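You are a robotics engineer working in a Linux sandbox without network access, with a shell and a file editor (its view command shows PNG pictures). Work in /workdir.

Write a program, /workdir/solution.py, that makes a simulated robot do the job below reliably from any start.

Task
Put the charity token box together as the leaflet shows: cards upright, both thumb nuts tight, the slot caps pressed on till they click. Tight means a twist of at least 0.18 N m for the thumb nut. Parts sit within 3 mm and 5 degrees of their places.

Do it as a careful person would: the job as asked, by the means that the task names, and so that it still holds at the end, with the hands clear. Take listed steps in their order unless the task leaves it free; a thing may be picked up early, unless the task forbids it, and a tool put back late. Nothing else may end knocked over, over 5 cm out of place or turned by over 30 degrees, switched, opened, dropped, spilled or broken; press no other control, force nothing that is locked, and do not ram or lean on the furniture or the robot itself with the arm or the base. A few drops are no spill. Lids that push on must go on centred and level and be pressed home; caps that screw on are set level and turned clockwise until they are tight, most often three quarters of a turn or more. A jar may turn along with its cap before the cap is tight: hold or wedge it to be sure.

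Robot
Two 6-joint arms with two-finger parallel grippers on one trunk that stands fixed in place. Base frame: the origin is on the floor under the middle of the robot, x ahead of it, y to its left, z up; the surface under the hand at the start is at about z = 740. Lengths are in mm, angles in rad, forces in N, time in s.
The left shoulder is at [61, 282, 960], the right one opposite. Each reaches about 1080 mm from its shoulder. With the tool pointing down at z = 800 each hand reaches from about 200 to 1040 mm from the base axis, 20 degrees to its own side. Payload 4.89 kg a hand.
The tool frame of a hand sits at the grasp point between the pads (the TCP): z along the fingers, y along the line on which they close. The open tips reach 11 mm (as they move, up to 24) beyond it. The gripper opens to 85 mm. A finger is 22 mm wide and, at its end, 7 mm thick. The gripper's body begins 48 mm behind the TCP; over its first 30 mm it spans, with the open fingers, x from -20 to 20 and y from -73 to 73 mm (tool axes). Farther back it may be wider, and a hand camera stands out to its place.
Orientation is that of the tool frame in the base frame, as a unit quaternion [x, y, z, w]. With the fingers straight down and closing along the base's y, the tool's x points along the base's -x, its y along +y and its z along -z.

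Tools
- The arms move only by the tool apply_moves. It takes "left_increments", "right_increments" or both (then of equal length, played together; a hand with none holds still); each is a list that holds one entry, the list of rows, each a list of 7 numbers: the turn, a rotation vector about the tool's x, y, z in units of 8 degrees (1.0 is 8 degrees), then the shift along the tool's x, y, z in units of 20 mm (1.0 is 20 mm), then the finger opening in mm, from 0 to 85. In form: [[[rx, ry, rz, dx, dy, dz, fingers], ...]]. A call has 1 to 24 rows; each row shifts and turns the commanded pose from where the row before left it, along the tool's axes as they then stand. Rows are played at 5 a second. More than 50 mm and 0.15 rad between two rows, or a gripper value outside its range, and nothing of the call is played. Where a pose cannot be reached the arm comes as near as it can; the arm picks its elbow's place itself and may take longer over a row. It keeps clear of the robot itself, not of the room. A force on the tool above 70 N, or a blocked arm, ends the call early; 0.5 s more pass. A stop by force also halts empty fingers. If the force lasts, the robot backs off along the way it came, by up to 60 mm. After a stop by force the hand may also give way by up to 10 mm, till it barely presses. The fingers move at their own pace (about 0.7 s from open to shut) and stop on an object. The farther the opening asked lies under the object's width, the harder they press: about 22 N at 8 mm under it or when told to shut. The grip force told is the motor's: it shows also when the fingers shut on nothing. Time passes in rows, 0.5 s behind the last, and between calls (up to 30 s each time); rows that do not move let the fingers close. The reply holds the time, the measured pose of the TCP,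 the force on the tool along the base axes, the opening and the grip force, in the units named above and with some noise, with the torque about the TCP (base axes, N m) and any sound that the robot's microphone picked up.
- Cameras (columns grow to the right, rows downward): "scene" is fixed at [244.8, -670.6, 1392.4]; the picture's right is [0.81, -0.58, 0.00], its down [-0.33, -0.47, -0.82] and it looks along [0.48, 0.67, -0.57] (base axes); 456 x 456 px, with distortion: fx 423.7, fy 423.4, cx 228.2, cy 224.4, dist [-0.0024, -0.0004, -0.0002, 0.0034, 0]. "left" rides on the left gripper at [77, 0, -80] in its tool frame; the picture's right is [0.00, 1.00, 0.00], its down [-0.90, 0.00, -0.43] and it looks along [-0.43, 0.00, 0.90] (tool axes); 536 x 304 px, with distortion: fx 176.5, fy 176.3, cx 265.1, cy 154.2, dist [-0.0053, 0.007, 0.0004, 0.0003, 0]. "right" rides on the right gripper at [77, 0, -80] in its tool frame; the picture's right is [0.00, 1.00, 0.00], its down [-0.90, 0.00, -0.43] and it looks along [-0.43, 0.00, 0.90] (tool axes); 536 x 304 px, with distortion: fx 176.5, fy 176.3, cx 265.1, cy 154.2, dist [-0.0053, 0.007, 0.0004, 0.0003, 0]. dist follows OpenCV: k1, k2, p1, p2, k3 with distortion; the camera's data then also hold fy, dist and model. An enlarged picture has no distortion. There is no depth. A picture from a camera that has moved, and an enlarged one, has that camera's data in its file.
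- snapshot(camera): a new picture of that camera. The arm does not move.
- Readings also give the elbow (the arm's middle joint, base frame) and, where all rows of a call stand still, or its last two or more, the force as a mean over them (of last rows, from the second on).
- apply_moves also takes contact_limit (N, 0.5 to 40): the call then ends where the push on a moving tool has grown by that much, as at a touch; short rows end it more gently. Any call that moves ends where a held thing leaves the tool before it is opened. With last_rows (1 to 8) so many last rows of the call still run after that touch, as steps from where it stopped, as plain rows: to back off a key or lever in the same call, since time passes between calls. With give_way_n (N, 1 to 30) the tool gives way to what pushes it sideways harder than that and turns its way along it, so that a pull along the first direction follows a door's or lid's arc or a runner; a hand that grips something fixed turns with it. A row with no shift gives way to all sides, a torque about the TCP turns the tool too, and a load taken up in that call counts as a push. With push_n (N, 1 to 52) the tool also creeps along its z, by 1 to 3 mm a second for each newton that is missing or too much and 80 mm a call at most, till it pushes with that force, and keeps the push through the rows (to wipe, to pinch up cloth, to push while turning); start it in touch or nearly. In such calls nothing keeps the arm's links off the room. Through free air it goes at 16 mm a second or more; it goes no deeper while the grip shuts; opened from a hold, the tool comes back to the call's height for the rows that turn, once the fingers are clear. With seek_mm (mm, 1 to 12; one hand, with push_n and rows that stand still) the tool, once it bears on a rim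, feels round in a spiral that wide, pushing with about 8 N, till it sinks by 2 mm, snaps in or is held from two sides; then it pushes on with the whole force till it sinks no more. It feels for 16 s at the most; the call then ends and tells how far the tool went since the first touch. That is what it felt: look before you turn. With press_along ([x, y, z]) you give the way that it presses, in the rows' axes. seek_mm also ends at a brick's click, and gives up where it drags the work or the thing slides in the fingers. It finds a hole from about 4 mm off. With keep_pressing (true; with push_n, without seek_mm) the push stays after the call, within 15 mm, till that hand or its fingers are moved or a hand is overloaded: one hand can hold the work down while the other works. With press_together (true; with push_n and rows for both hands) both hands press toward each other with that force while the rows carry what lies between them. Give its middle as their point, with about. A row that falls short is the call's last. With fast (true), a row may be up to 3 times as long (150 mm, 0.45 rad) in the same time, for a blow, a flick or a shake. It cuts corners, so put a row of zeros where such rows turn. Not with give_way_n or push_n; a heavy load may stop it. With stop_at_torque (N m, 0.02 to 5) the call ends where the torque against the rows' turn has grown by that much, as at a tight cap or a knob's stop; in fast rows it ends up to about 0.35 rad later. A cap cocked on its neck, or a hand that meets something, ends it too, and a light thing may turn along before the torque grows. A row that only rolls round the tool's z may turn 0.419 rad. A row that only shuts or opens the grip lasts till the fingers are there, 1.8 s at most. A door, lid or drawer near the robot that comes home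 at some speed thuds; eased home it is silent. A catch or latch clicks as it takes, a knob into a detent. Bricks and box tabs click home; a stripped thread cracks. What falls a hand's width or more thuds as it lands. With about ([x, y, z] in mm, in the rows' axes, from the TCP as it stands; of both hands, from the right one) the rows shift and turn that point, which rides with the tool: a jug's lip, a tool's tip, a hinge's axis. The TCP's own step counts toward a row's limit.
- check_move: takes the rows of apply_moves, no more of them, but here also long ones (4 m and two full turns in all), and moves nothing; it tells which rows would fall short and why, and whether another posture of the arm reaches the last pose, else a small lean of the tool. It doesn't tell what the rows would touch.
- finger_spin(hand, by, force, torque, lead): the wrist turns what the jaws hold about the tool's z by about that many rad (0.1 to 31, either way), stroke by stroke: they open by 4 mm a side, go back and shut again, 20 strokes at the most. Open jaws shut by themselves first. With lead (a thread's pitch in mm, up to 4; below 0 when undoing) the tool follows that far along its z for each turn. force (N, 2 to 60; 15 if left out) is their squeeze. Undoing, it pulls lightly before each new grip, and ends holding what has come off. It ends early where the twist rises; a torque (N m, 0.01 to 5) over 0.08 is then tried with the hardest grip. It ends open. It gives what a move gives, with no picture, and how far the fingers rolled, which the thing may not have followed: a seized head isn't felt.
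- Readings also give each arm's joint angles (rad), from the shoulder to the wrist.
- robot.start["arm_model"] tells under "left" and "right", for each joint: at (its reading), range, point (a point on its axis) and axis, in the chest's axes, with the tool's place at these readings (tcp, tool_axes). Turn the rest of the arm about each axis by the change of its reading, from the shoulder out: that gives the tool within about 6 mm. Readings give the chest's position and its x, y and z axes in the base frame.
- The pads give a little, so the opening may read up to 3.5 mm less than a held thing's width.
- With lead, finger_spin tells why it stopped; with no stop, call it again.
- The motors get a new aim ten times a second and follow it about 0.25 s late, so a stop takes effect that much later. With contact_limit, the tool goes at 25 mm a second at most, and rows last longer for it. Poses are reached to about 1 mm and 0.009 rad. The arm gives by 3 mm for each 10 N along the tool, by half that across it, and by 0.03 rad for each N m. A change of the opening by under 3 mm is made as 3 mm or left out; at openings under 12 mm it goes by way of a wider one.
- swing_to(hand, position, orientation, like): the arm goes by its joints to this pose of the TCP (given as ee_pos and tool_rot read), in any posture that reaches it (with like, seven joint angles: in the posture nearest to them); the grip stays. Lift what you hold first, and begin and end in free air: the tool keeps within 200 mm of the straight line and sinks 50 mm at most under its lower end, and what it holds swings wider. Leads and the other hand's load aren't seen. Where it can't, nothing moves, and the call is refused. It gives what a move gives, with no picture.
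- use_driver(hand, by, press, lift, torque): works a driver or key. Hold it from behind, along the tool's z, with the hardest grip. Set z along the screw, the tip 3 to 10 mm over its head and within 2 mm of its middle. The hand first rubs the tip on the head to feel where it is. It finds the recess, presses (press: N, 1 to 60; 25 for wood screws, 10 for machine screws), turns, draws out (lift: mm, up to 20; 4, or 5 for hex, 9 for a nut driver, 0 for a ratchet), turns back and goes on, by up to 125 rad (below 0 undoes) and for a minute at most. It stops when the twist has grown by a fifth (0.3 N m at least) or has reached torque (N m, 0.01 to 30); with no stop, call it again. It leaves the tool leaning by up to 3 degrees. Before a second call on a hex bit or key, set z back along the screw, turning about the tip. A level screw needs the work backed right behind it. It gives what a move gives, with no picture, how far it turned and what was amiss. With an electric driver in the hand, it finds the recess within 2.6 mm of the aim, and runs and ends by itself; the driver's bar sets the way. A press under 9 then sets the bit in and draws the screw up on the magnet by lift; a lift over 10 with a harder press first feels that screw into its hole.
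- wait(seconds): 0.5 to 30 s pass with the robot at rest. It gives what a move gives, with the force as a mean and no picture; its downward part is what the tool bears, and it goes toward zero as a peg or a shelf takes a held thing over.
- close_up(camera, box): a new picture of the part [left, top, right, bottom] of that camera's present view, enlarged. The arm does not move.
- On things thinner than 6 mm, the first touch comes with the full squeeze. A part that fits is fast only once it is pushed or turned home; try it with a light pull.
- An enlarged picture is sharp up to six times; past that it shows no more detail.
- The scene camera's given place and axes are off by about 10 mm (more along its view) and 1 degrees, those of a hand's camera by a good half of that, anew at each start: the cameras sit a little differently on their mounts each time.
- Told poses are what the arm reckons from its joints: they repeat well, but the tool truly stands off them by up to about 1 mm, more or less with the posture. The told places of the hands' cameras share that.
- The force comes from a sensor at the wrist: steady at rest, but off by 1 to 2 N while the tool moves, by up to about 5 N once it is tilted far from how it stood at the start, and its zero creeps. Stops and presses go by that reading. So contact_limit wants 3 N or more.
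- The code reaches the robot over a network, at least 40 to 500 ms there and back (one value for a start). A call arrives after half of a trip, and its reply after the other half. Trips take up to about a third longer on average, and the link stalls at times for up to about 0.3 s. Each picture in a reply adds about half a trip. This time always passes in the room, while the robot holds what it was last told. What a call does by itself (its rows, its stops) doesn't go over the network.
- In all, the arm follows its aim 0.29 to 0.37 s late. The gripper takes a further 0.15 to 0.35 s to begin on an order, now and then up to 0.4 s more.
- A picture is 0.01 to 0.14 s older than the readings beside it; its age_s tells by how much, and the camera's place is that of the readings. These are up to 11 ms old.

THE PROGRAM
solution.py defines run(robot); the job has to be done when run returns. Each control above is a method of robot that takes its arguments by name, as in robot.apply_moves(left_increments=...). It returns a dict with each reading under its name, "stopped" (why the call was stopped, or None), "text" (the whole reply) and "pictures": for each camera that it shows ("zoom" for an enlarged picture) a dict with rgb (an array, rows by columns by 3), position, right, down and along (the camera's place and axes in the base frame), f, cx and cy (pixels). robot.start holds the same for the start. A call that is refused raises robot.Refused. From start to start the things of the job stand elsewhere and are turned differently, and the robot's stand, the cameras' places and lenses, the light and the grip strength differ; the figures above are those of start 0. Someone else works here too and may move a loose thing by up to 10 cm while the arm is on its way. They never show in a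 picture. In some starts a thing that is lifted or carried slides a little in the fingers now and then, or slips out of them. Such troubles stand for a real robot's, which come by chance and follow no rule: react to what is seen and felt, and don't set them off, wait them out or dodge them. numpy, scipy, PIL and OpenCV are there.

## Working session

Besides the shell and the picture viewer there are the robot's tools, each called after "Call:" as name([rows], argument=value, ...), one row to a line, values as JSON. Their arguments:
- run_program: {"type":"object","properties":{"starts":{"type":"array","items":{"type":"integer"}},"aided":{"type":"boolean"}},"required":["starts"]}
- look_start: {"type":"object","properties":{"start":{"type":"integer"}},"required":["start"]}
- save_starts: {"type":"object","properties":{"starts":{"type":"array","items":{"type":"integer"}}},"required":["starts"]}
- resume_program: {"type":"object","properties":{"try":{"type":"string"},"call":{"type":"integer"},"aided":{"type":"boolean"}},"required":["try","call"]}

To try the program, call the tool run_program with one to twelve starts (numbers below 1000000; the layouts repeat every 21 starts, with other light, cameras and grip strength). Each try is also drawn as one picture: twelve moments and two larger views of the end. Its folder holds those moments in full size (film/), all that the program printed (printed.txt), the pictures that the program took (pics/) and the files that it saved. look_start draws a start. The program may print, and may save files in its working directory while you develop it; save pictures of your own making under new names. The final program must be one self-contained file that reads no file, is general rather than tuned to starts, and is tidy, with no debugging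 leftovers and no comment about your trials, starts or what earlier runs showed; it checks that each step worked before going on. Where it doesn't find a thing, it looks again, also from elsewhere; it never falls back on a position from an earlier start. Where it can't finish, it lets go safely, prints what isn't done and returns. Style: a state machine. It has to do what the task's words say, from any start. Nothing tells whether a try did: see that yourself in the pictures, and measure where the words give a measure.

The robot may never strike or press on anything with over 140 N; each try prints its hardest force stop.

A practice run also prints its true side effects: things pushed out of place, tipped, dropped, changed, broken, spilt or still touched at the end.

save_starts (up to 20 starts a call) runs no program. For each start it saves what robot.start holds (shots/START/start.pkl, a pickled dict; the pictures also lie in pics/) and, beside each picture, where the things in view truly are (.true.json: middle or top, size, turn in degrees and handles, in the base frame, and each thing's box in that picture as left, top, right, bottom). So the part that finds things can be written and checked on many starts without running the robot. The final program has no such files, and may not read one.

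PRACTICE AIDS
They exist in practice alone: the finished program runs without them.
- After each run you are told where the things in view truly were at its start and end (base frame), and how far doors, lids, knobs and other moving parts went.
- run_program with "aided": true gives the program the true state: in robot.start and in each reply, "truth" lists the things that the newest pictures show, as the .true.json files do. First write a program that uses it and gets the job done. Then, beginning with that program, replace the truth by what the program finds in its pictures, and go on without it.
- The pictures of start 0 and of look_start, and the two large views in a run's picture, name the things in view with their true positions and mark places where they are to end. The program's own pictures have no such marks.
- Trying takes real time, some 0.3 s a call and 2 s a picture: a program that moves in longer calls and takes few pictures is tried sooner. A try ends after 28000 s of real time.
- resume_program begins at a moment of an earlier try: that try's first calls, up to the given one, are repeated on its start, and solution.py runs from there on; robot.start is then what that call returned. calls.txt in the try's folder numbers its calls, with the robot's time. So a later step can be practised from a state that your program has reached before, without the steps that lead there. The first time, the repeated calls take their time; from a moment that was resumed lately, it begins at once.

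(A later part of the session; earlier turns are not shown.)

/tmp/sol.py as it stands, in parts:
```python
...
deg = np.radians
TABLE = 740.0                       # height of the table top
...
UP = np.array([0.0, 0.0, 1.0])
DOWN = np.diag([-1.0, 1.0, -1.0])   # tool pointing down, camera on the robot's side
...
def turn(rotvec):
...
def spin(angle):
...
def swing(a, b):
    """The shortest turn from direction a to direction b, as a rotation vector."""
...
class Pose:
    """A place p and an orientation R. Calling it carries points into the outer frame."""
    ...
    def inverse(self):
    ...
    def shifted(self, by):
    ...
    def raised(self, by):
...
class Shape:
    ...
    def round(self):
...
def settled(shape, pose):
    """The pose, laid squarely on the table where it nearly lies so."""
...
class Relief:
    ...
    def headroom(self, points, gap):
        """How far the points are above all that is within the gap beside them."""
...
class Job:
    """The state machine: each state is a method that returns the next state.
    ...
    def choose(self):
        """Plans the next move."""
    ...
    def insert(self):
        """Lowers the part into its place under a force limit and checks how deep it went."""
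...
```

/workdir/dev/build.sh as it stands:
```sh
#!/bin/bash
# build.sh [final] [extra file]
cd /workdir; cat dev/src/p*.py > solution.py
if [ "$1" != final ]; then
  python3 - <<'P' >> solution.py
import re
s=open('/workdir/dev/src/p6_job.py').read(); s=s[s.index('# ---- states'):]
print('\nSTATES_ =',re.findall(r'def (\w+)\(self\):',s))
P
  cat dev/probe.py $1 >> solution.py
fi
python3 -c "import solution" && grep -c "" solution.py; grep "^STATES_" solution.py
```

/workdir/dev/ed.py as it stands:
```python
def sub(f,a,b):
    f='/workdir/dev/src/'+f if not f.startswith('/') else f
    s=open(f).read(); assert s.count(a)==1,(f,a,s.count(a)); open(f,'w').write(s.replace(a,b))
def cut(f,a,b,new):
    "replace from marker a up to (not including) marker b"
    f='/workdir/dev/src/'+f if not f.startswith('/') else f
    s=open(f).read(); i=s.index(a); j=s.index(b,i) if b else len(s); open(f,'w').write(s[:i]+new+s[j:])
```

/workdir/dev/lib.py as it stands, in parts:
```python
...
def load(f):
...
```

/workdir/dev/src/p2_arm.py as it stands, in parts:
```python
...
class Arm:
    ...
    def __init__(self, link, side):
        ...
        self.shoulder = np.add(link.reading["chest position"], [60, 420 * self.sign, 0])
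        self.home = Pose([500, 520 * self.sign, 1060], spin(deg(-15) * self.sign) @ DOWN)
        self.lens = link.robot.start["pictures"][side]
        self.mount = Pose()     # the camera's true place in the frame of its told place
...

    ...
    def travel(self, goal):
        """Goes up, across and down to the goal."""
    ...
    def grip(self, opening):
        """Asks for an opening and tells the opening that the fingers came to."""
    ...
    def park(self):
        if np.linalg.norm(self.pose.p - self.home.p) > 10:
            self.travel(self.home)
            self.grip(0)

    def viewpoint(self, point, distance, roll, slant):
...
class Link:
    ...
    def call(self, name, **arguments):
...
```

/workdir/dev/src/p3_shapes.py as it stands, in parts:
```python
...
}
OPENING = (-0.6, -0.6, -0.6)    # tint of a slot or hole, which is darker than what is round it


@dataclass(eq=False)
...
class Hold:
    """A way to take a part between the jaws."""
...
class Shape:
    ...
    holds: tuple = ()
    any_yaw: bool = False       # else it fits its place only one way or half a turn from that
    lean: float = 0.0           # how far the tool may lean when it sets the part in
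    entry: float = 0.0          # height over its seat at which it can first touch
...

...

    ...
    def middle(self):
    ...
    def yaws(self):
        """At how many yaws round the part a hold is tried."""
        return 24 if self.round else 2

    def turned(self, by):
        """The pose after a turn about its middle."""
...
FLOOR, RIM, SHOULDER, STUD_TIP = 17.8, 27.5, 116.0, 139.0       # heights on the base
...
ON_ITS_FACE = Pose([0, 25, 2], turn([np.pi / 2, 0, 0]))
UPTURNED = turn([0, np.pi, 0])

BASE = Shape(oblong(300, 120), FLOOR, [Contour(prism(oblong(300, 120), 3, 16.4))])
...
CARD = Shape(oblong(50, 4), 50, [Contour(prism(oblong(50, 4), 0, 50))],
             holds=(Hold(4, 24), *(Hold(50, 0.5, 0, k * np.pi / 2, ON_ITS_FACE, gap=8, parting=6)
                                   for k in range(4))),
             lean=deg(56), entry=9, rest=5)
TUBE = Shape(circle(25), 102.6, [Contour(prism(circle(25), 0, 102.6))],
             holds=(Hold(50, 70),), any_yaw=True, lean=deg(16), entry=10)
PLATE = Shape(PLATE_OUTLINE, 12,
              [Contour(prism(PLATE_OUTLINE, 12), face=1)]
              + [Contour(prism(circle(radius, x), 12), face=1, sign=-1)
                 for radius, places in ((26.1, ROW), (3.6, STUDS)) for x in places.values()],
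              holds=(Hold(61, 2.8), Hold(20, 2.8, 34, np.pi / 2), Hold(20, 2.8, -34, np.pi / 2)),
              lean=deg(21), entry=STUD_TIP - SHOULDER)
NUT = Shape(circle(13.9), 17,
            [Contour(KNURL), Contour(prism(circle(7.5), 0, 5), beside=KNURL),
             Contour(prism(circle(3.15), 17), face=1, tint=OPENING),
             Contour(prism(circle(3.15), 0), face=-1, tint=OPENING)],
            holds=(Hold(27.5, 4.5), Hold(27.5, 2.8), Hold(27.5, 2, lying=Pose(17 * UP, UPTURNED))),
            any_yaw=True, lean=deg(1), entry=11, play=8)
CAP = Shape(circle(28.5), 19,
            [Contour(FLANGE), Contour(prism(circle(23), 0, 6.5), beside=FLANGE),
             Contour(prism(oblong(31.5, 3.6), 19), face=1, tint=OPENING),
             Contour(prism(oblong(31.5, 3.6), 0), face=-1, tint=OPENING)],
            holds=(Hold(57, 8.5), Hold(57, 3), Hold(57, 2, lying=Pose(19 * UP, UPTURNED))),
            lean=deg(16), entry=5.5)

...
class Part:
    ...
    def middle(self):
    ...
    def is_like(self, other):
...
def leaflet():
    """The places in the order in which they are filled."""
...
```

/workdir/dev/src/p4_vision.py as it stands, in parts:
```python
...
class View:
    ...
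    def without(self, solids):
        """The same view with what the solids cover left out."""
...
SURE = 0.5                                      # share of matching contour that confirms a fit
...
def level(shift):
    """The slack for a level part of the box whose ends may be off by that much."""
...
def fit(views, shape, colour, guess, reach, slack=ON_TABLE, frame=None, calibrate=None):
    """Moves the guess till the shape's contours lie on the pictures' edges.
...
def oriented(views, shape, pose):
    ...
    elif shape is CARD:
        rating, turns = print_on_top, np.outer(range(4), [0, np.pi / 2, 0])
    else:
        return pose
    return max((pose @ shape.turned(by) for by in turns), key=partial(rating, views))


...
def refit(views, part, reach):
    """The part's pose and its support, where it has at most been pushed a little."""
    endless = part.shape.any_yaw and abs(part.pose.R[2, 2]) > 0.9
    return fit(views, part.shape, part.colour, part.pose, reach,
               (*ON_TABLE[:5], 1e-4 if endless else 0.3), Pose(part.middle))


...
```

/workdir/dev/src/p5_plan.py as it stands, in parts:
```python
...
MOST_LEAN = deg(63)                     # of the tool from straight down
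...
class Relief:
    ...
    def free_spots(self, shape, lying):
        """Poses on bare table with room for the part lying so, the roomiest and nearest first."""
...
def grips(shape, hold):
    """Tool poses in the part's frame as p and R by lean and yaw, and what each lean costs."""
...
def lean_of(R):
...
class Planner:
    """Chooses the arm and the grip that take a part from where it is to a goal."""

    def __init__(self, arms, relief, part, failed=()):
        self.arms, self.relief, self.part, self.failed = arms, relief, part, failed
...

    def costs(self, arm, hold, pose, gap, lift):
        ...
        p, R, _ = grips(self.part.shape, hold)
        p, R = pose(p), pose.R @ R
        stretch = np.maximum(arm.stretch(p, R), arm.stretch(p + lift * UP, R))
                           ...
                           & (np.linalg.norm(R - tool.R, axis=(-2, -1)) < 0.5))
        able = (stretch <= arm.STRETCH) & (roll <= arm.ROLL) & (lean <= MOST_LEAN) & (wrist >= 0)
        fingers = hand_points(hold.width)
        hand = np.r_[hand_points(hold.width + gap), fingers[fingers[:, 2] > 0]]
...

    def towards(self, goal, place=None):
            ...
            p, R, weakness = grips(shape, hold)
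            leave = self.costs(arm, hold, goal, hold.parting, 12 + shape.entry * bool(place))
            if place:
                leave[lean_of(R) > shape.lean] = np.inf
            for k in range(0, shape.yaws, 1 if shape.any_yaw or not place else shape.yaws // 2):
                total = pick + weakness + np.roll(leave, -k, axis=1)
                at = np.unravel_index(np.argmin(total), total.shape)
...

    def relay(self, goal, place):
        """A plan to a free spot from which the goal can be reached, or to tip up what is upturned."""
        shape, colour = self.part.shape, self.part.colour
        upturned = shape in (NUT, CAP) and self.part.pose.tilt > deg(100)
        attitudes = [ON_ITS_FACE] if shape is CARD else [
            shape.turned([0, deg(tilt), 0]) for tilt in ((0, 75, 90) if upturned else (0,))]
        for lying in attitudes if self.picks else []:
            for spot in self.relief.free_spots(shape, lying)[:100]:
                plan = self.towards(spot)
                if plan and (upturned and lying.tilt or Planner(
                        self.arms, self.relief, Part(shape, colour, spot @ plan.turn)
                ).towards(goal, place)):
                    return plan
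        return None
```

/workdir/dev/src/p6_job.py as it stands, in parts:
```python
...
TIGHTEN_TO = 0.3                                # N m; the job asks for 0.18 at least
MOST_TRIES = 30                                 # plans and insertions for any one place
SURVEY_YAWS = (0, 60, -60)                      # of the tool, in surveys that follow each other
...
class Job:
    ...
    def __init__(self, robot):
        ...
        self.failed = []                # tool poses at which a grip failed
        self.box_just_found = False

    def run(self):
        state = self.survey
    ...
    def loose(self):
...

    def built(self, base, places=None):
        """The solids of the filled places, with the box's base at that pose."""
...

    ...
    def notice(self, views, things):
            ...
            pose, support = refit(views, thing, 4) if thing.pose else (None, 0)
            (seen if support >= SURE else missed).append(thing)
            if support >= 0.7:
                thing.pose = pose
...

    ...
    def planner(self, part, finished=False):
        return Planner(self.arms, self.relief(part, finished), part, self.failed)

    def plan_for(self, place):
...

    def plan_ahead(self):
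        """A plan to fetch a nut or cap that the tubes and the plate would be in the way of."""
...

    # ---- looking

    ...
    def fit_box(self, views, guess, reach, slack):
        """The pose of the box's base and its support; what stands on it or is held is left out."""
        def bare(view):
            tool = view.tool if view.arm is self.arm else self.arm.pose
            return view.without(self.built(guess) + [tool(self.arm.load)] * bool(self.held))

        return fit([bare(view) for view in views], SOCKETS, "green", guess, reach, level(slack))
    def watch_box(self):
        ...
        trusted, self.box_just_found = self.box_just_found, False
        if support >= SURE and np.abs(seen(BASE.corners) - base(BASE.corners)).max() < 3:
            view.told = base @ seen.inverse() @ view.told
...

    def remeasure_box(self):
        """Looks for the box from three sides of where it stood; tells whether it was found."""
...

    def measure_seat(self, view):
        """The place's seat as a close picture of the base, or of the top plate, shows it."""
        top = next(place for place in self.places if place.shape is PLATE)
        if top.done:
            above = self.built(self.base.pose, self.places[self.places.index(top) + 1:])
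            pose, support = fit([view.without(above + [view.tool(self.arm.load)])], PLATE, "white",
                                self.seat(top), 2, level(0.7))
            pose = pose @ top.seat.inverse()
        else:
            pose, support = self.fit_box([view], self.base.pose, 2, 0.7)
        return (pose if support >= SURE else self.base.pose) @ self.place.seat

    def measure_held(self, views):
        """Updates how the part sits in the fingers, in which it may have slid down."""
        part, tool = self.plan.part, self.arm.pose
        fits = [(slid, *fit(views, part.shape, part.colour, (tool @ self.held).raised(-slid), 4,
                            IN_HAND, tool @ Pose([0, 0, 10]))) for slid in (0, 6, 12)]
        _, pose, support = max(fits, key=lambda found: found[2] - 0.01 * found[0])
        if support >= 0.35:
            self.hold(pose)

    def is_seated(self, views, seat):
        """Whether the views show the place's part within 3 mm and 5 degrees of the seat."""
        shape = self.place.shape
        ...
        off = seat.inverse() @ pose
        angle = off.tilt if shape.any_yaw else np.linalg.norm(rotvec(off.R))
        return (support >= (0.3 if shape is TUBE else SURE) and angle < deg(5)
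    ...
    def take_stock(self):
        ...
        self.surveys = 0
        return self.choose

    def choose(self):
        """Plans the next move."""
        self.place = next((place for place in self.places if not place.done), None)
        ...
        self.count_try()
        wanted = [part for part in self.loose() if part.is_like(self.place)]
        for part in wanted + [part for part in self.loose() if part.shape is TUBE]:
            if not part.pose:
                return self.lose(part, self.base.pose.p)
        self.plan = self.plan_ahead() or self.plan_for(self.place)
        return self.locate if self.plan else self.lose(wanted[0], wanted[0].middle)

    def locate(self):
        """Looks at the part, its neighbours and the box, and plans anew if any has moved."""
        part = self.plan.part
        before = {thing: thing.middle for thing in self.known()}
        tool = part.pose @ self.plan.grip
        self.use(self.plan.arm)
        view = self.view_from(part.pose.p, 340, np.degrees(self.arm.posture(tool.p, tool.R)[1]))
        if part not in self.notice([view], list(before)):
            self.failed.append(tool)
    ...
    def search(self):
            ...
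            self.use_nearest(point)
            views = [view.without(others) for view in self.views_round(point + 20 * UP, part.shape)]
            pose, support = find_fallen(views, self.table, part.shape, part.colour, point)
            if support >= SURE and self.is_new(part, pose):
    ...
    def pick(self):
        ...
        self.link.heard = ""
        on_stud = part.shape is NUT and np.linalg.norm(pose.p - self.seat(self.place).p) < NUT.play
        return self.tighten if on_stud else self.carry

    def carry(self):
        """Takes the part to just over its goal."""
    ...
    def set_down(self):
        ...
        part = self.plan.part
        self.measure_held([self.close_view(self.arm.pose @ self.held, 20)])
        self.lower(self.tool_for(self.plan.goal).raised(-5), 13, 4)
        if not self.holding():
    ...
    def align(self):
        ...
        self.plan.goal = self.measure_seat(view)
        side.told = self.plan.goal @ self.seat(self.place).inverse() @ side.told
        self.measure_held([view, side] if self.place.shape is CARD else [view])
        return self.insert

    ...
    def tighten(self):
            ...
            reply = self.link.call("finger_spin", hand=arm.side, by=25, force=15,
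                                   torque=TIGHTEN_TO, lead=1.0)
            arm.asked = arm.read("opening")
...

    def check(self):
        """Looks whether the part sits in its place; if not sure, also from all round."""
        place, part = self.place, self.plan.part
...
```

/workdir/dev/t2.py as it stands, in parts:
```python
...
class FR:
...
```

```bash
cd /workdir/dev; cp -r src src_v2; python3 - <<'E'
from ed import *
# home pose: camera towards the box
sub('p2_arm.py','''        self.home = Pose([500, 520 * self.sign, 1060], spin(deg(-15) * self.sign) @ DOWN)
''','''        self.home = Pose([530, 490 * self.sign, 1060],      # its camera faces the table's middle
                         spin(deg(-56) * self.sign) @ turn([0, deg(-36), 0]) @ DOWN)
''')
sub('p2_arm.py','''            self.travel(self.home)
            self.grip(0)
''','''            self.travel(self.home)
''')
# shapes
sub('p3_shapes.py','''    any_yaw: bool = False       # else it fits its place only one way or half a turn from that
''','''    ways: int = 2               # at how many yaws it fits its place
''')
sub('p3_shapes.py','''        return 24 if self.round else 2
''','''        return ANY_YAW if self.round else 2
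''')
sub('p3_shapes.py','''OPENING = (-0.6, -0.6, -0.6)    # tint of a slot or hole, which is darker than what is round it
''','''OPENING = (-0.6, -0.6, -0.6)    # tint of a slot or hole, which is darker than what is round it
ANY_YAW = 24                    # so many yaws stand for all
''')
sub('p3_shapes.py','''UPTURNED = turn([0, np.pi, 0])
''','''SIDELONG, UPTURNED = turn([0, np.pi / 2, 0]), turn([0, np.pi, 0])
''')
sub('p3_shapes.py','''             holds=(Hold(50, 70),), any_yaw=True, lean=deg(16), entry=10)
''','''             holds=(Hold(50, 70), Hold(50, 15, lying=Pose([-51, 0, 25], SIDELONG))),
             ways=ANY_YAW, lean=deg(16), entry=10)
''')
sub('p3_shapes.py','''              lean=deg(21), entry=STUD_TIP - SHOULDER)''','''              ways=1, lean=deg(21), entry=STUD_TIP - SHOULDER)''')
sub('p3_shapes.py','''            holds=(Hold(27.5, 4.5), Hold(27.5, 2.8), Hold(27.5, 2, lying=Pose(17 * UP, UPTURNED))),
            any_yaw=True, lean=deg(1), entry=11, play=8)
''','''            holds=(Hold(27.5, 4.5), Hold(27.5, 2.8), Hold(27.5, 2, lying=Pose(17 * UP, UPTURNED)),
                   Hold(27.5, 5, lying=Pose([-11, 0, 14], SIDELONG)),
                   Hold(17, 5, yaw=np.pi / 2, lying=Pose([-8.5, 0, 14], SIDELONG))),
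            ways=ANY_YAW, lean=deg(1), entry=11, play=8)
''')
sub('p3_shapes.py','''            holds=(Hold(57, 8.5), Hold(57, 3), Hold(57, 2, lying=Pose(19 * UP, UPTURNED))),
''','''            holds=(Hold(57, 8.5), Hold(57, 3), Hold(57, 2, lying=Pose(19 * UP, UPTURNED)),
                   Hold(57, 18, lying=Pose([-13, 0, 28.5], SIDELONG))),
''')
# vision
sub('p4_vision.py','''    endless = part.shape.any_yaw and abs(part.pose.R[2, 2]) > 0.9
''','''    endless = part.shape.ways == ANY_YAW and abs(part.pose.R[2, 2]) > 0.9
''')
sub('p4_vision.py','''        rating, turns = print_on_top, np.outer(range(4), [0, np.pi / 2, 0])
    else:
''','''        rating, turns = print_on_top, np.outer(range(4), [0, np.pi / 2, 0])
    elif shape is PLATE:    # its ends look alike: the one to the far right is taken for the right
        rating, turns = lambda _, way: way.R[0, 0] - way.R[1, 0], [0 * UP, np.pi * UP]
    else:
''')
# planner
cut('p5_plan.py','    def __init__(self, arms, relief, part, failed=()):','        p, R = pose(p), pose.R @ R','''    def __init__(self, arms, relief, part, seated=False, failed=()):
        self.arms, self.relief, self.part, self.failed = arms, relief, part, failed
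        picks = {(arm, hold): self.costs(arm, hold, part.pose, hold.gap, seated)
                 for arm in arms for hold in part.shape.holds}
        self.picks = {way: costs for way, costs in picks.items() if np.isfinite(costs).any()}

    def costs(self, arm, hold, pose, gap, seated):
        """What it costs the arm to have each of the grips on the part there; inf where it can't."""
        shape = self.part.shape
        p, R, _ = grips(shape, hold)
        able, lift = (lean_of(R) <= shape.lean, 12 + shape.entry) if seated else (True, 12)
''')
sub('p5_plan.py','''        able = (stretch <= arm.STRETCH) & (roll <= arm.ROLL) & (lean <= MOST_LEAN) & (wrist >= 0)
''','''        able &= (stretch <= arm.STRETCH) & (roll <= arm.ROLL) & (lean <= MOST_LEAN) & (wrist >= 0)
''')
sub('p5_plan.py','''            leave = self.costs(arm, hold, goal, hold.parting, 12 + shape.entry * bool(place))
            if place:
                leave[lean_of(R) > shape.lean] = np.inf
            for k in range(0, shape.yaws, 1 if shape.any_yaw or not place else shape.yaws // 2):
''','''            leave = self.costs(arm, hold, goal, hold.parting, bool(place))
            for k in range(0, shape.yaws, shape.yaws // shape.ways if place else 1):
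''')
cut('p5_plan.py','    def relay(self, goal, place):',None,'''    def relay(self, goal, place):
        """A plan to a free spot from which the goal can be reached.

        A round part that has fallen over and can't be stood up at once is tipped on to its side,
        or laid so that it can be stood up, or at least fetched into the open.
        """
        shape, colour = self.part.shape, self.part.colour
        tilt = np.degrees(self.part.pose.tilt) * shape.round
        tilts = (0, 75, 90, 180) if tilt > 100 else (0, 90) if tilt > 30 else (0,)
        for angle in tilts if self.picks else ():
            lying = ON_ITS_FACE if shape is CARD else shape.turned([0, deg(angle), 0])
            for spot in self.relief.free_spots(shape, lying)[:100]:
                if not (plan := self.towards(spot)):
                    continue
                onward = Planner(self.arms, self.relief, Part(shape, colour, spot @ plan.turn))
                if angle and (tilt > 100 or onward.towards(Pose([*spot.p[:2], TABLE]))):
                    return plan
                if not angle and onward.towards(goal, place):
                    return plan
        return None
''')
# job
sub('p6_job.py','''        return Planner(self.arms, self.relief(part, finished), part, self.failed)
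''','''        return Planner(self.arms, self.relief(part, finished), part, self.on_a_seat(part),
                       self.failed)
''')
sub('p6_job.py','''    def built(self, base, places=None):''','''    def on_a_seat(self, part):
        return any(np.linalg.norm(part.pose.p - self.seat(place).p) < part.shape.entry
                   for place in self.places if place.shape is part.shape and part.pose.tilt < 0.1)

    def built(self, base, places=None):''')
cut('p6_job.py','    def plan_ahead(self):','    # ---- looking','''    def plan_aside(self, part):
        """A plan that puts the part on a free spot for later."""
        place = next(place for place in self.places if part.is_like(place))
        return self.planner(part).relay(self.seat(place), place)

    def plan_ahead(self):
        """A plan to fetch a nut or cap that the tubes and the plate would be in the way of."""
        hemmed_in = (part for part in self.known() if part.shape in (NUT, CAP)
                     and not self.planner(part, finished=True).picks)
        return next(filter(None, map(self.plan_aside, hemmed_in)), None)

''')
sub('p6_job.py','''            (seen if support >= SURE else missed).append(thing)
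''','''            fallen = thing.pose and thing.pose.tilt > 0.2       # takes a closer look than this
            (seen if support >= SURE or fallen else missed).append(thing)
''')
sub('p6_job.py','''            return view.without(self.built(guess) + [tool(self.arm.load)] * bool(self.held))
''','''            return view.without(self.built(guess) + [thing.corners for thing in self.known()]
                                + [tool(self.arm.load)] * bool(self.held))
''')
sub('p6_job.py','''        """The pose of the box's base and its support; what stands on it or is held is left out."""''','''        """The pose of the box's base and its support; what may hide it is left out."""''')
cut('p6_job.py','        if support >= SURE and np.abs(seen(BASE.corners)','    def remeasure_box','''        unmoved = support >= SURE and np.abs(seen(BASE.corners) - base(BASE.corners)).max() < 3
        return view if unmoved or trusted else None

''')
cut('p6_job.py','    def measure_seat(self, view):','    def is_seated','''    def measure_seat(self, view):
        """The place's seat as a close picture of the base, or of the top plate, shows it."""
        top, *above = self.places[TOP:]
        if top.done:
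            bare = view.without(self.built(self.base.pose, above) + [view.tool(self.arm.load)])
            pose, support = fit([bare], PLATE, "white", self.seat(top), 2, level(0.7))
            pose = pose @ top.seat.inverse()
        else:
            pose, support = self.fit_box([view], self.base.pose, 2, 0.7)
        return (pose if support >= SURE else self.base.pose) @ self.place.seat

    def measure_held(self, view, slides=(5, 10, 15, 20)):
        """The held part's pose; it may have slid down in the fingers by about so much."""
        part, tool = self.plan.part, self.arm.pose
        best, to_beat = tool @ self.held, 0.35
        for slid in (0, *slides):
            pose, support = fit([view], part.shape, part.colour, (tool @ self.held).raised(-slid),
                                4, IN_HAND, tool @ Pose([0, 0, 10]))
            if support >= to_beat:
                best, to_beat = pose, support + 0.15
        return best

''')
sub('p6_job.py','''        self.measure_held([self.close_view(self.arm.pose @ self.held, 20)])
''','''        self.hold(self.measure_held(self.close_view(self.arm.pose @ self.held, 20)))
''')
cut('p6_job.py','        side.told = self.plan.goal @','        return self.insert','''        if self.place.shape is CARD:    # seen edge-on by its own hand, which can't tell a slide
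            seen = self.measure_held(side)
            change = (self.arm.pose @ self.held).inverse() @ seen
            if abs(change.p[2]) > 3 or change.tilt > deg(2.5):
                self.hold(seen)
            self.hold(self.measure_held(view, slides=()))
        else:
            self.hold(self.measure_held(view))
''')
sub('p3_shapes.py','lean=deg(56), entry=9, rest=5)','lean=deg(56), entry=9, play=4.5, rest=5)')
cut('p6_job.py','        wanted = [part for part in self.loose() if part.is_like(self.place)]','    def locate(self):','''        wanted = [part for part in self.loose() if part.is_like(self.place)]
        for part in wanted + [part for part in self.loose() if part.shape is TUBE]:
            if not part.pose:
                return self.lose(part, self.base.pose.p)
        on_top = [part for part in self.known()
                  if part.shape in (NUT, CAP) and part.middle[2] > TABLE + SHOULDER]
        if self.place.shape is PLATE and on_top:
            part = on_top[-1]
            self.plan = self.plan_aside(part)
        else:
            part = wanted[self.place.tries % len(wanted)]
            self.plan = self.place.shape is TUBE and self.plan_ahead() or self.plan_for(self.place)
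        return self.locate if self.plan else self.lose(part, part.middle)

''')
cut('p6_job.py','        on_stud = part.shape is NUT and','    def carry(self):','''        if part.shape is NUT and self.on_a_seat(part):
            return self.tighten if np.linalg.norm(pose.p - plan.goal.p) < NUT.play else self.unscrew
        return self.carry

''')
sub('p6_job.py','''    def check(self):
''','''    def unscrew(self):
        """Runs the nut up its stud till it comes off in the fingers."""
        for _ in range(6):
            self.link.call("finger_spin", hand=self.arm.side, by=-25, force=15,
                           torque=3 * TIGHTEN_TO, lead=-PITCH)
            if self.holding():
                return self.carry
        self.withdraw()
        return self.lose(self.plan.part, self.plan.part.middle)

    def check(self):
''')
sub('p6_job.py','torque=TIGHTEN_TO, lead=1.0)','torque=TIGHTEN_TO, lead=PITCH)')
sub('p6_job.py','''MOST_TRIES = 30 ''','''PITCH = 1.0                                     # of the studs' thread
TOP = 6                                         # the top plate's number among the places
MOST_TRIES = 30 ''')
sub('p6_job.py','''                break
        return self.choose

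    def finish(self):''','''                break
        none_clicked = all(place.fault for place in self.places if place.shape is CAP)
        return self.reverse_plate if none_clicked and self.reversals < 2 else self.choose

    def reverse_plate(self):
        """Starts over from the plate, which takes the caps one way round only and can't show it."""
        self.reversals += 1
        for place in self.places[TOP:]:
            if place.part:
                place.part.pose = self.seat(place) @ Pose(R=spin(np.pi))
        self.places[TOP:] = leaflet()[TOP:]
        return self.choose

    def finish(self):''')
sub('p6_job.py','''        self.box_just_found = False

''','''        self.reversals = 0              # how often the plate has been turned round
        self.box_just_found = False

''')
sub('p6_job.py','''            views = [view.without(others) for view in self.views_round(point + 20 * UP, part.shape)]
''','''            above = [solid for solid in self.built(self.base.pose) if solid[0, 2] > point[2] + 50]
            views = [view.without(others + above)
                     for view in self.views_round(point + 20 * UP, part.shape)]
''')
sub('p6_job.py','angle = off.tilt if shape.any_yaw else','angle = off.tilt if shape.ways == ANY_YAW else')
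E
cd ..; dev/build.sh; time python3 dev/t2.py 'runs/01[49]*/data.pkl'
```

```text
1720
STATES_ = ['survey', 'calibrate', 'take_stock', 'choose', 'locate', 'find_box', 'scan', 'search', 'pick', 'carry', 'set_down', 'align', 'insert', 'tighten', 'unscrew', 'check', 'press', 'reverse_plate', 'finish']
014_start25 10.7s base -89 missing []
    caR0(13,h80) caR0(8,h70) caR0(9,h52) caR0(8,h93) caL0(7,h94) caL0(8,h52) plL5(63,h164) nuL0(19,h164) nuR0(19,h164) caR0(9,h153) caR0(8,h166) caR0(8,h170) => finish
014_start26 9.7s base -85 missing []
    caL10(23,h80) caL15(25,h53) caL0(13,h54) caL0(7,h93) caL0(8,h94) caL0(9,h52) plL0(24,h164) nuL0(19,h164) nuL0(23,h164) caL15(32,h153) RELAY:yellow[740 -40]R25(33,h41) caL0(8,h166) RELAY:red[740 -40]L30(54,h126) caL0(9,h166) => finish
014_start29 10.8s base -93 missing []
    caR20(29,h80) caR0(12,h52) caR0(9,h54) RELAY:black[720   0]L30(49,h93) caL0(9,h93) caL0(9,h93) RELAY:clear[720  80]L25(32,h43) caL0(8,h93) plL20(91,h168) nuL0(19,h164) RELAY:black[720   0]R25(38,h78) nuR0(22,h164) caL10(27,h153) caR15(35,h166) caL5(16,h166) => finish
014_start33 10.0s base -97 missing []
    caR0(9,h80) caR0(8,h80) caR10(18,h53) caL0(7,h93) caL0(8,h93) caL5(14,h53) plR15(48,h164) nuL0(19,h164) nuR0(34,h164) caR0(10,h153) caR0(8,h166) caR0(7,h166) => finish
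014_start34 10.7s base -89 missing []
    caR0(10,h80) caR0(9,h70) caR0(9,h53) caL0(7,h94) caL0(7,h93) caL0(7,h53) plL0(48,h164) nuL0(19,h164) RELAY:black[640  40]R10(19,h85) nuR0(19,h164) caL0(8,h153) caR0(9,h167) caR0(9,h170) => finish
014_start40 10.3s base -95 missing []
    caR0(13,h100) caR0(9,h80) caR5(14,h53) caL0(7,h164) caL0(8,h93) caL0(8,h52) RELAY:white[700 220]L15(73,h164) plL15(48,h164) nuL0(19,h164) nuR0(18,h164) caR15(29,h153) caR5(16,h166) caR0(7,h166) => finish
019_start0/ 11.1s base -90 missing []
    caR0(14,h80) caR5(14,h80) caR0(9,h52) caL0(7,h93) caL0(8,h93) caL0(8,h52) plL0(85,h164) nuL0(19,h164) nuR0(19,h164) caL0(12,h153) caR5(19,h166) caR0(8,h170) => finish
019_start1/ 10.0s base -97 missing []
    caR0(10,h100) caR0(8,h70) caR5(18,h70) caL0(8,h62) caL10(20,h53) RELAY:clear[680   0]L25(32,h37) caL0(8,h93) RELAY:white[680 -20]L0(50,h164) plR15(51,h164) nuL0(20,h164) nuR0(19,h164) caR15(31,h153) caR5(14,h166) caR0(8,h170) => finish
019_start10 9.9s base -88 missing []
    caL0(16,h80) caR0(9,h52) caL20(33,h63) caL0(7,h93) caL0(7,h52) caL0(9,h52) plL0(23,h164) nuL0(19,h164) RELAY:black[660   0]R25(33,h41) nuL0(19,h164) caL5(18,h156) caL0(7,h166) caR5(23,h170) => finish
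019_start12 10.1s base -97 missing []
    caR0(13,h80) caR0(8,h80) caR5(17,h55) caR0(7,h93) caL0(8,h93) caL5(14,h53) plL10(39,h164) nuL0(19,h164) nuR0(59,h164) caR0(10,h153) caR0(8,h166) caR0(7,h166) => finish
019_start13 10.2s base -89 missing []
    caR0(10,h80) caR0(9,h70) caR0(9,h53) caL0(7,h94) caL0(7,h93) caL0(7,h53) plL0(48,h164) nuL0(19,h164) RELAY:black[640  40]R10(19,h98) nuR0(19,h164) caL0(8,h153) caR0(9,h167) caR0(9,h170) => finish
019_start26 10.6s base -85 missing []
    caL10(19,h80) caL15(25,h53) caL0(13,h54) caL0(7,h93) caL0(8,h52) caL0(8,h52) plL5(32,h164) nuL0(19,h164) nuL0(21,h164) caL15(32,h153) RELAY:yellow[740 -40]R25(33,h41) caL0(8,h166) RELAY:red[740 -40]L30(54,h120) caL0(9,h166) => finish
019_start4/ 10.2s base -89 missing []
    caR0(9,h52) caR0(8,h70) caR0(9,h52) caR0(8,h93) caL0(7,h94) caL0(8,h52) plL5(63,h164) nuL0(19,h164) nuR0(19,h164) caR0(9,h153) caR0(8,h166) caR0(8,h170) => finish
019_start6/ 12.2s base -92 missing []
    caR0(10,h80) caR0(8,h52) caR0(13,h52) caL0(7,h93) caL0(7,h93) caL0(8,h52) plL5(61,h164) nuL0(20,h164) RELAY:black[660   0]R10(26,h141) nuR0(19,h164) caL5(15,h153) caR0(7,h166) caR0(9,h170) => finish
019_start8/ 11.0s base -93 missing []
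    caR15(27,h80) caR0(12,h53) caR0(9,h54) caL0(10,h93) caL0(8,h93) RELAY:clear[720   0]L25(32,h43) caL0(8,h93) plL20(91,h168) RELAY:black[720   0]R25(37,h71) nuL0(19,h164) RELAY:black[720   0]L30(68,h170) nuR0(22,h164) caL10(27,h153) caR15(35,h166) caL5(16,h167) => finish
019_start9/ 11.1s base -94 missing []
    caR0(14,h54) caR0(9,h52) caR20(33,h73) caL15(25,h163) caL10(20,h93) RELAY:clear[740  40]L30(42,h94) caL5(13,h93) RELAY:white[740 140]L0(50,h66) plR10(42,h164) nuL0(22,h164) nuR0(20,h164) caR15(30,h153) caR5(16,h166) caR15(81,h166) => finish
real	4m58.147s
user	5m1.958s
sys	0m2.561s
```

```bash
cd /workdir; cat > dev/jobs.py <<'E'
"cache of detected layouts for offline planning"
import sys,os; sys.path.insert(0,'/workdir/dev')
from t2 import *
C='/workdir/dev/jobs.pkl'
def cached():
    return pickle.load(open(C,'rb')) if os.path.exists(C) else {}
def mk(c):
    J=Job(FR(c['start'])); J.table=c['table']; J.ground=c['ground']
    for t,p in zip([J.base,J.rack]+J.parts,c['poses']): t.pose=p and Pose(*p)
    return J
def step(J):
    "one plan, carried out in thought"
    t0=time.time(); st=J.choose()
    if st.__name__!='locate': return None,' => '+st.__name__
    p=J.plan; t=p.part.pose@p.grip; lean=np.degrees(lean_of(t.R)); J.arm=p.arm
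    out=f" {p.place.name.split()[0 if p.part.shape is TUBE else -1][:3] if p.place else 'RELAY:'+p.part.colour+'%.0f'%np.degrees(p.goal.tilt)}{p.arm.side[0].upper()}{lean:.0f}({p.cost:.0f}{',%.0fs'%(time.time()-t0) if time.time()-t0>3 else ''})"
    if p.place: p.place.part=p.part; p.place.done=True
    p.part.pose=p.goal@p.turn
    return p,out
if __name__=='__main__':
    K=cached()
    for f in sorted(glob.glob(sys.argv[1])):
        n=int(f.split('start')[1].split('/')[0])%21
        if n in K: continue
        J=job(f); st=dict(J.link.reading); st['pictures']={s:dict(rgb=np.zeros((304,536,1),np.uint8),**{k:v for k,v in st['pictures'][s].items() if k!='rgb'}) for s in('left','right')}
        K[n]=dict(start=st,table=J.table,ground=J.ground,poses=[t.pose and (t.pose.p,t.pose.R) for t in [J.base,J.rack]+J.parts])
    pickle.dump(K,open(C,'wb')); print(sorted(K))
E
python3 dev/jobs.py 'runs/01[489]*/data.pkl'; cat > dev/t4.py <<'E'
from jobs import *
for n,c in sorted(cached().items()):
    J=mk(c)
    for place in J.places[:10]:
        place.part=next(p for p in J.loose() if p.is_like(place)); place.done=True; place.part.pose=J.seat(place)
    J.reverse_plate(); out=''
    while not J.places[9].done:
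        p,o=step(J); out+=o
        if not p: break
    print(n,J.base.pose.p[:2].round(),out,flush=True)
E
cd dev; time python3 t4.py
```

```text
[0, 1, 2, 4, 5, 6, 8, 9, 10, 12, 13, 14, 16, 19]
0 [797.   7.]  RELAY:blue0L0(7) => scan
1 [818.  48.]  RELAY:blue0L0(8) => scan
2 [798. 115.]  RELAY:blue0L0(8) => scan
4 [790. -33.]  RELAY:blue0L0(7) => scan
5 [831. 208.]  RELAY:blue0L0(8) => scan
6 [794.  44.]  RELAY:blue0L0(7) => scan
8 [855.  95.]  RELAY:blue0L0(8) => scan
9 [867. -25.]  RELAY:blue0L5(15) => scan
10 [785. 160.]  RELAY:blue0L0(8) => scan
12 [789. -15.]  RELAY:blue0L0(8) => scan
13 [776.  86.]  RELAY:blue0L0(8) => scan
14 [794.  53.]  RELAY:blue0L0(8) => scan
16 [785.  11.]  RELAY:blue0L0(7) => scan
19 [819.  59.]  RELAY:blue0L0(8) => scan
real	2m5.319s
user	1m59.188s
sys	0m6.159s
```

```bash
cd /workdir/dev; python3 - <<'E'
from ed import *
sub('p6_job.py','''        place = next(place for place in self.places if part.is_like(place))
        return self.planner''','''        place = min((place for place in self.places if part.is_like(place)),
                    key=lambda place: np.linalg.norm(self.seat(place).p - part.middle))
        return self.planner''')
E
cat > t5.py <<'E'
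"fallen parts at random places: is there a chain of plans?"
from jobs import *
K=cached(); rng=np.random.default_rng(int(sys.argv[1]))
for i in range(int(sys.argv[2])):
    n=rng.choice(sorted(K)); J=mk(K[n]); k,tilt=[(7,90),(7,180),(9,180),(9,90),(4,90),(1,90),(8,38)][i%7]
    for place in J.places[:k]:
        place.part=next(p for p in J.loose() if p.is_like(place)); place.done=True; place.part.pose=J.seat(place)
    part=next(p for p in J.loose() if p.is_like(J.places[k])); sh=part.shape; rel=J.relief(part); a=part.pose.p; b=J.seat(J.places[k]).p
    while True:
        q=a+(b-a)*rng.random()+rng.normal(size=3)*35
        ly=Pose(R=spin(rng.random()*6.28))@(Pose(R=turn([np.pi/2*rng.choice([1,-1]),0,0])) if sh is CARD else Pose(R=turn([0,deg(tilt),0])))@Pose(-sh.middle)
        pose=ly.shifted([q[0],q[1],TABLE-ly(sh.corners)[:,2].min()])
        if rel.headroom(pose(sh.points),0)>-.1: break
    part.pose=pose; out=''
    J.parts=[p for p in J.parts if p is part or not(p.is_like(part) and p in J.loose())]
    for _ in range(5):
        p,o=step(J); out+=o
        if not p or p.place: break
        if abs(np.degrees(p.goal.tilt)-75)<1: 
            part.pose=Pose([*part.middle[:2],TABLE]) if sh is CAP else settled(sh,part.pose@sh.turned(swing(part.pose.R[:,2],part.pose.R[:,2]*[1,1,0])@part.pose.R))
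    print(n,J.places[k].name[:12],tilt,q[:2].round(),'gap',[g for g in(0,4,8,14,30,60) if rel.headroom(pose(sh.points),g)>-.1][-1],out,flush=True)
E
(python3 t4.py > /tmp/t4.txt 2>&1 &) ; sleep 3; timeout 560 python3 t5.py 0 35; cat /tmp/t4.txt
```

```text
14 left thumb n 90 [ 779. -136.] gap 14  RELAY:black0R40(77) nutL0(19)
10 left thumb n 180 [906. 143.] gap 8  RELAY:black90L50(103) RELAY:black90L0(9) RELAY:black0L55(59) nutL0(19)
12 blue cap 180 [ 880. -130.] gap 8  RELAY:blue90R35(95) RELAY:blue90L0(13) RELAY:blue0L55(54) capL0(8)
0 blue cap 90 [ 716. -173.] gap 14  RELAY:blue90R0(10,5s) RELAY:blue0R55(54) capL0(8)
13 tube behind  90 [745. 437.] gap 30  RELAY:clear0L35(51) tubL0(7)
19 yellow card 90 [ 821. -148.] gap 4  RELAY:yellow90R0(102) carL35(157)
12 right thumb  38 [ 952. -149.] gap 60  RELAY:black0R23(30) nutR0(19)
8 left thumb n 90 [968.  46.] gap 30  => scan
2 left thumb n 180 [ 745. -102.] gap 14  RELAY:black75L45(72) RELAY:black90R0(9) RELAY:black0L55(60) nutL0(19)
6 blue cap 180 [ 668. -197.] gap 60  RELAY:blue75R55(65) capL0(8)
10 blue cap 90 [920. 150.] gap 30  RELAY:blue90L0(14) RELAY:blue0R47(111) capL0(8)
9 tube behind  90 [816. 284.] gap 8  RELAY:clear0L45(52) tubR5(13)
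19 yellow card 90 [ 825. -153.] gap 0  RELAY:yellow90R0(101) carL35(157)
4 right thumb  38 [678. -90.] gap 30  nutR38(37)
10 left thumb n 90 [911. 204.] gap 30  RELAY:black90L15(40) RELAY:black0L55(59) nutL0(19)
12 left thumb n 180 [712.   1.] gap 0  RELAY:black75R45(81) RELAY:black90L0(9) RELAY:black0L55(59) nutL0(19)
8 blue cap 180 [ 771. -116.] gap 14  RELAY:blue75R45(103) capL0(8)
12 blue cap 90 [ 866. -139.] gap 4  RELAY:blue90R30(70) RELAY:blue0L55(54) capL0(8)
19 tube behind  90 [680. 273.] gap 60  RELAY:clear0L35(51) tubL0(8)
12 yellow card 90 [663.  19.] gap 4  => scan
6 right thumb  38 [ 920. -104.] gap 14  RELAY:black0R23(33) nutR0(19)
9 left thumb n 90 [ 959. -235.] gap 14  RELAY:black90R0(14) RELAY:black0R50(62) nutL0(21)
10 left thumb n 180 [902.  54.] gap 0  => scan
14 blue cap 180 [ 732. -350.] gap 60  RELAY:blue75R55(65) capL0(8)
19 blue cap 90 [ 821. -155.] gap 8  RELAY:blue90R5(37) RELAY:blue0L55(54) capL0(9)
1 tube behind  90 [973. 334.] gap 30  RELAY:clear0L45(53) tubL0(8)
14 yellow card 90 [ 791. -294.] gap 14  carR35(132)
2 right thumb  38 [898.  19.] gap 8  => scan
9 left thumb n 90 [ 926. -294.] gap 30  RELAY:black90R0(11) RELAY:black0R50(62) nutL0(21)
10 left thumb n 180 [870. 137.] gap 8  => scan
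10 blue cap 180 [953.  77.] gap 60  RELAY:blue75R55(70) capL0(8)
4 blue cap 90 [ 834. -261.] gap 30  RELAY:blue90R15(17) RELAY:blue0L55(54) capL0(8)
4 tube behind  90 [672. 184.] gap 14  RELAY:clear0L47(52) tubL0(8)
4 yellow card 90 [ 980. -225.] gap 14  RELAY:yellow90R5(112) carR55(156)
9 right thumb  38 [ 739. -112.] gap 30  RELAY:black0R19(27) nutR0(20)
0 [797.   7.]  RELAY:blue0L0(7) RELAY:black0R0(19) RELAY:black0L0(19) plaL0(37) nutL0(19) nutR0(19) capL0(7)
1 [818.  48.]  RELAY:blue0L0(8) RELAY:black0R0(19) RELAY:black0L0(19) plaL15(86) nutL0(19) nutR0(19) capL0(8)
2 [798. 115.]  RELAY:blue0L0(8) RELAY:black0L0(19) RELAY:black0L0(19) plaL15(85) nutL0(18) nutR0(19) capL0(8)
4 [790. -33.]  RELAY:blue0L0(7) RELAY:black0R0(19) RELAY:black0L0(19) plaR0(87) nutL0(19) nutR0(19) capL0(7)
5 [831. 208.]  RELAY:blue0L0(8) RELAY:black0L0(19) RELAY:black0L0(19) plaL0(37) nutL0(18) nutL0(19) capL0(8)
6 [794.  44.]  RELAY:blue0L0(7) RELAY:black0R0(18) RELAY:black0L0(19) plaL15(85) nutL0(19) nutR0(18) capL0(7)
8 [855.  95.]  RELAY:blue0L0(8) RELAY:black0R0(22) RELAY:black0L0(19) plaL0(37) nutL0(19) nutR0(22) capL0(8)
9 [867. -25.]  RELAY:blue0L5(15) RELAY:black0R0(19) RELAY:black0L0(21) RELAY:white0R10(41) plaR10(42) nutL0(21) nutR0(19) capL5(15)
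10 [785. 160.]  RELAY:blue0L0(8) RELAY:black0L0(19) RELAY:black0L0(19) plaL0(37) nutL0(19) nutR0(19) capL0(8)
12 [789. -15.]  RELAY:blue0L0(8) RELAY:black0R0(19) RELAY:black0L0(19) plaR0(87) nutL0(19) nutR0(18) capL0(8)
13 [776.  86.]  RELAY:blue0L0(8) RELAY:black0R0(19) RELAY:black0L0(18) plaL0(87) nutL0(18) nutR0(19) capL0(8)
14 [794.  53.]  RELAY:blue0L0(8) RELAY:black0R0(19) RELAY:black0L0(18) plaL0(87) nutL0(18) nutR0(19) capL0(8)
16 [785.  11.]  RELAY:blue0L0(7) RELAY:black0R0(19) RELAY:black0L0(18) plaL15(86) nutL0(18) nutR0(19) capL0(7)
19 [819.  59.]  RELAY:blue0L0(8) RELAY:black0R0(19) RELAY:black0L0(19) plaL15(86) nutL0(19) nutR0(19) capL0(8)
```

```bash
cd /workdir; dev/build.sh
```

```text
1721
STATES_ = ['survey', 'calibrate', 'take_stock', 'choose', 'locate', 'find_box', 'scan', 'search', 'pick', 'carry', 'set_down', 'align', 'insert', 'tighten', 'unscrew', 'check', 'press', 'reverse_plate', 'finish']
```

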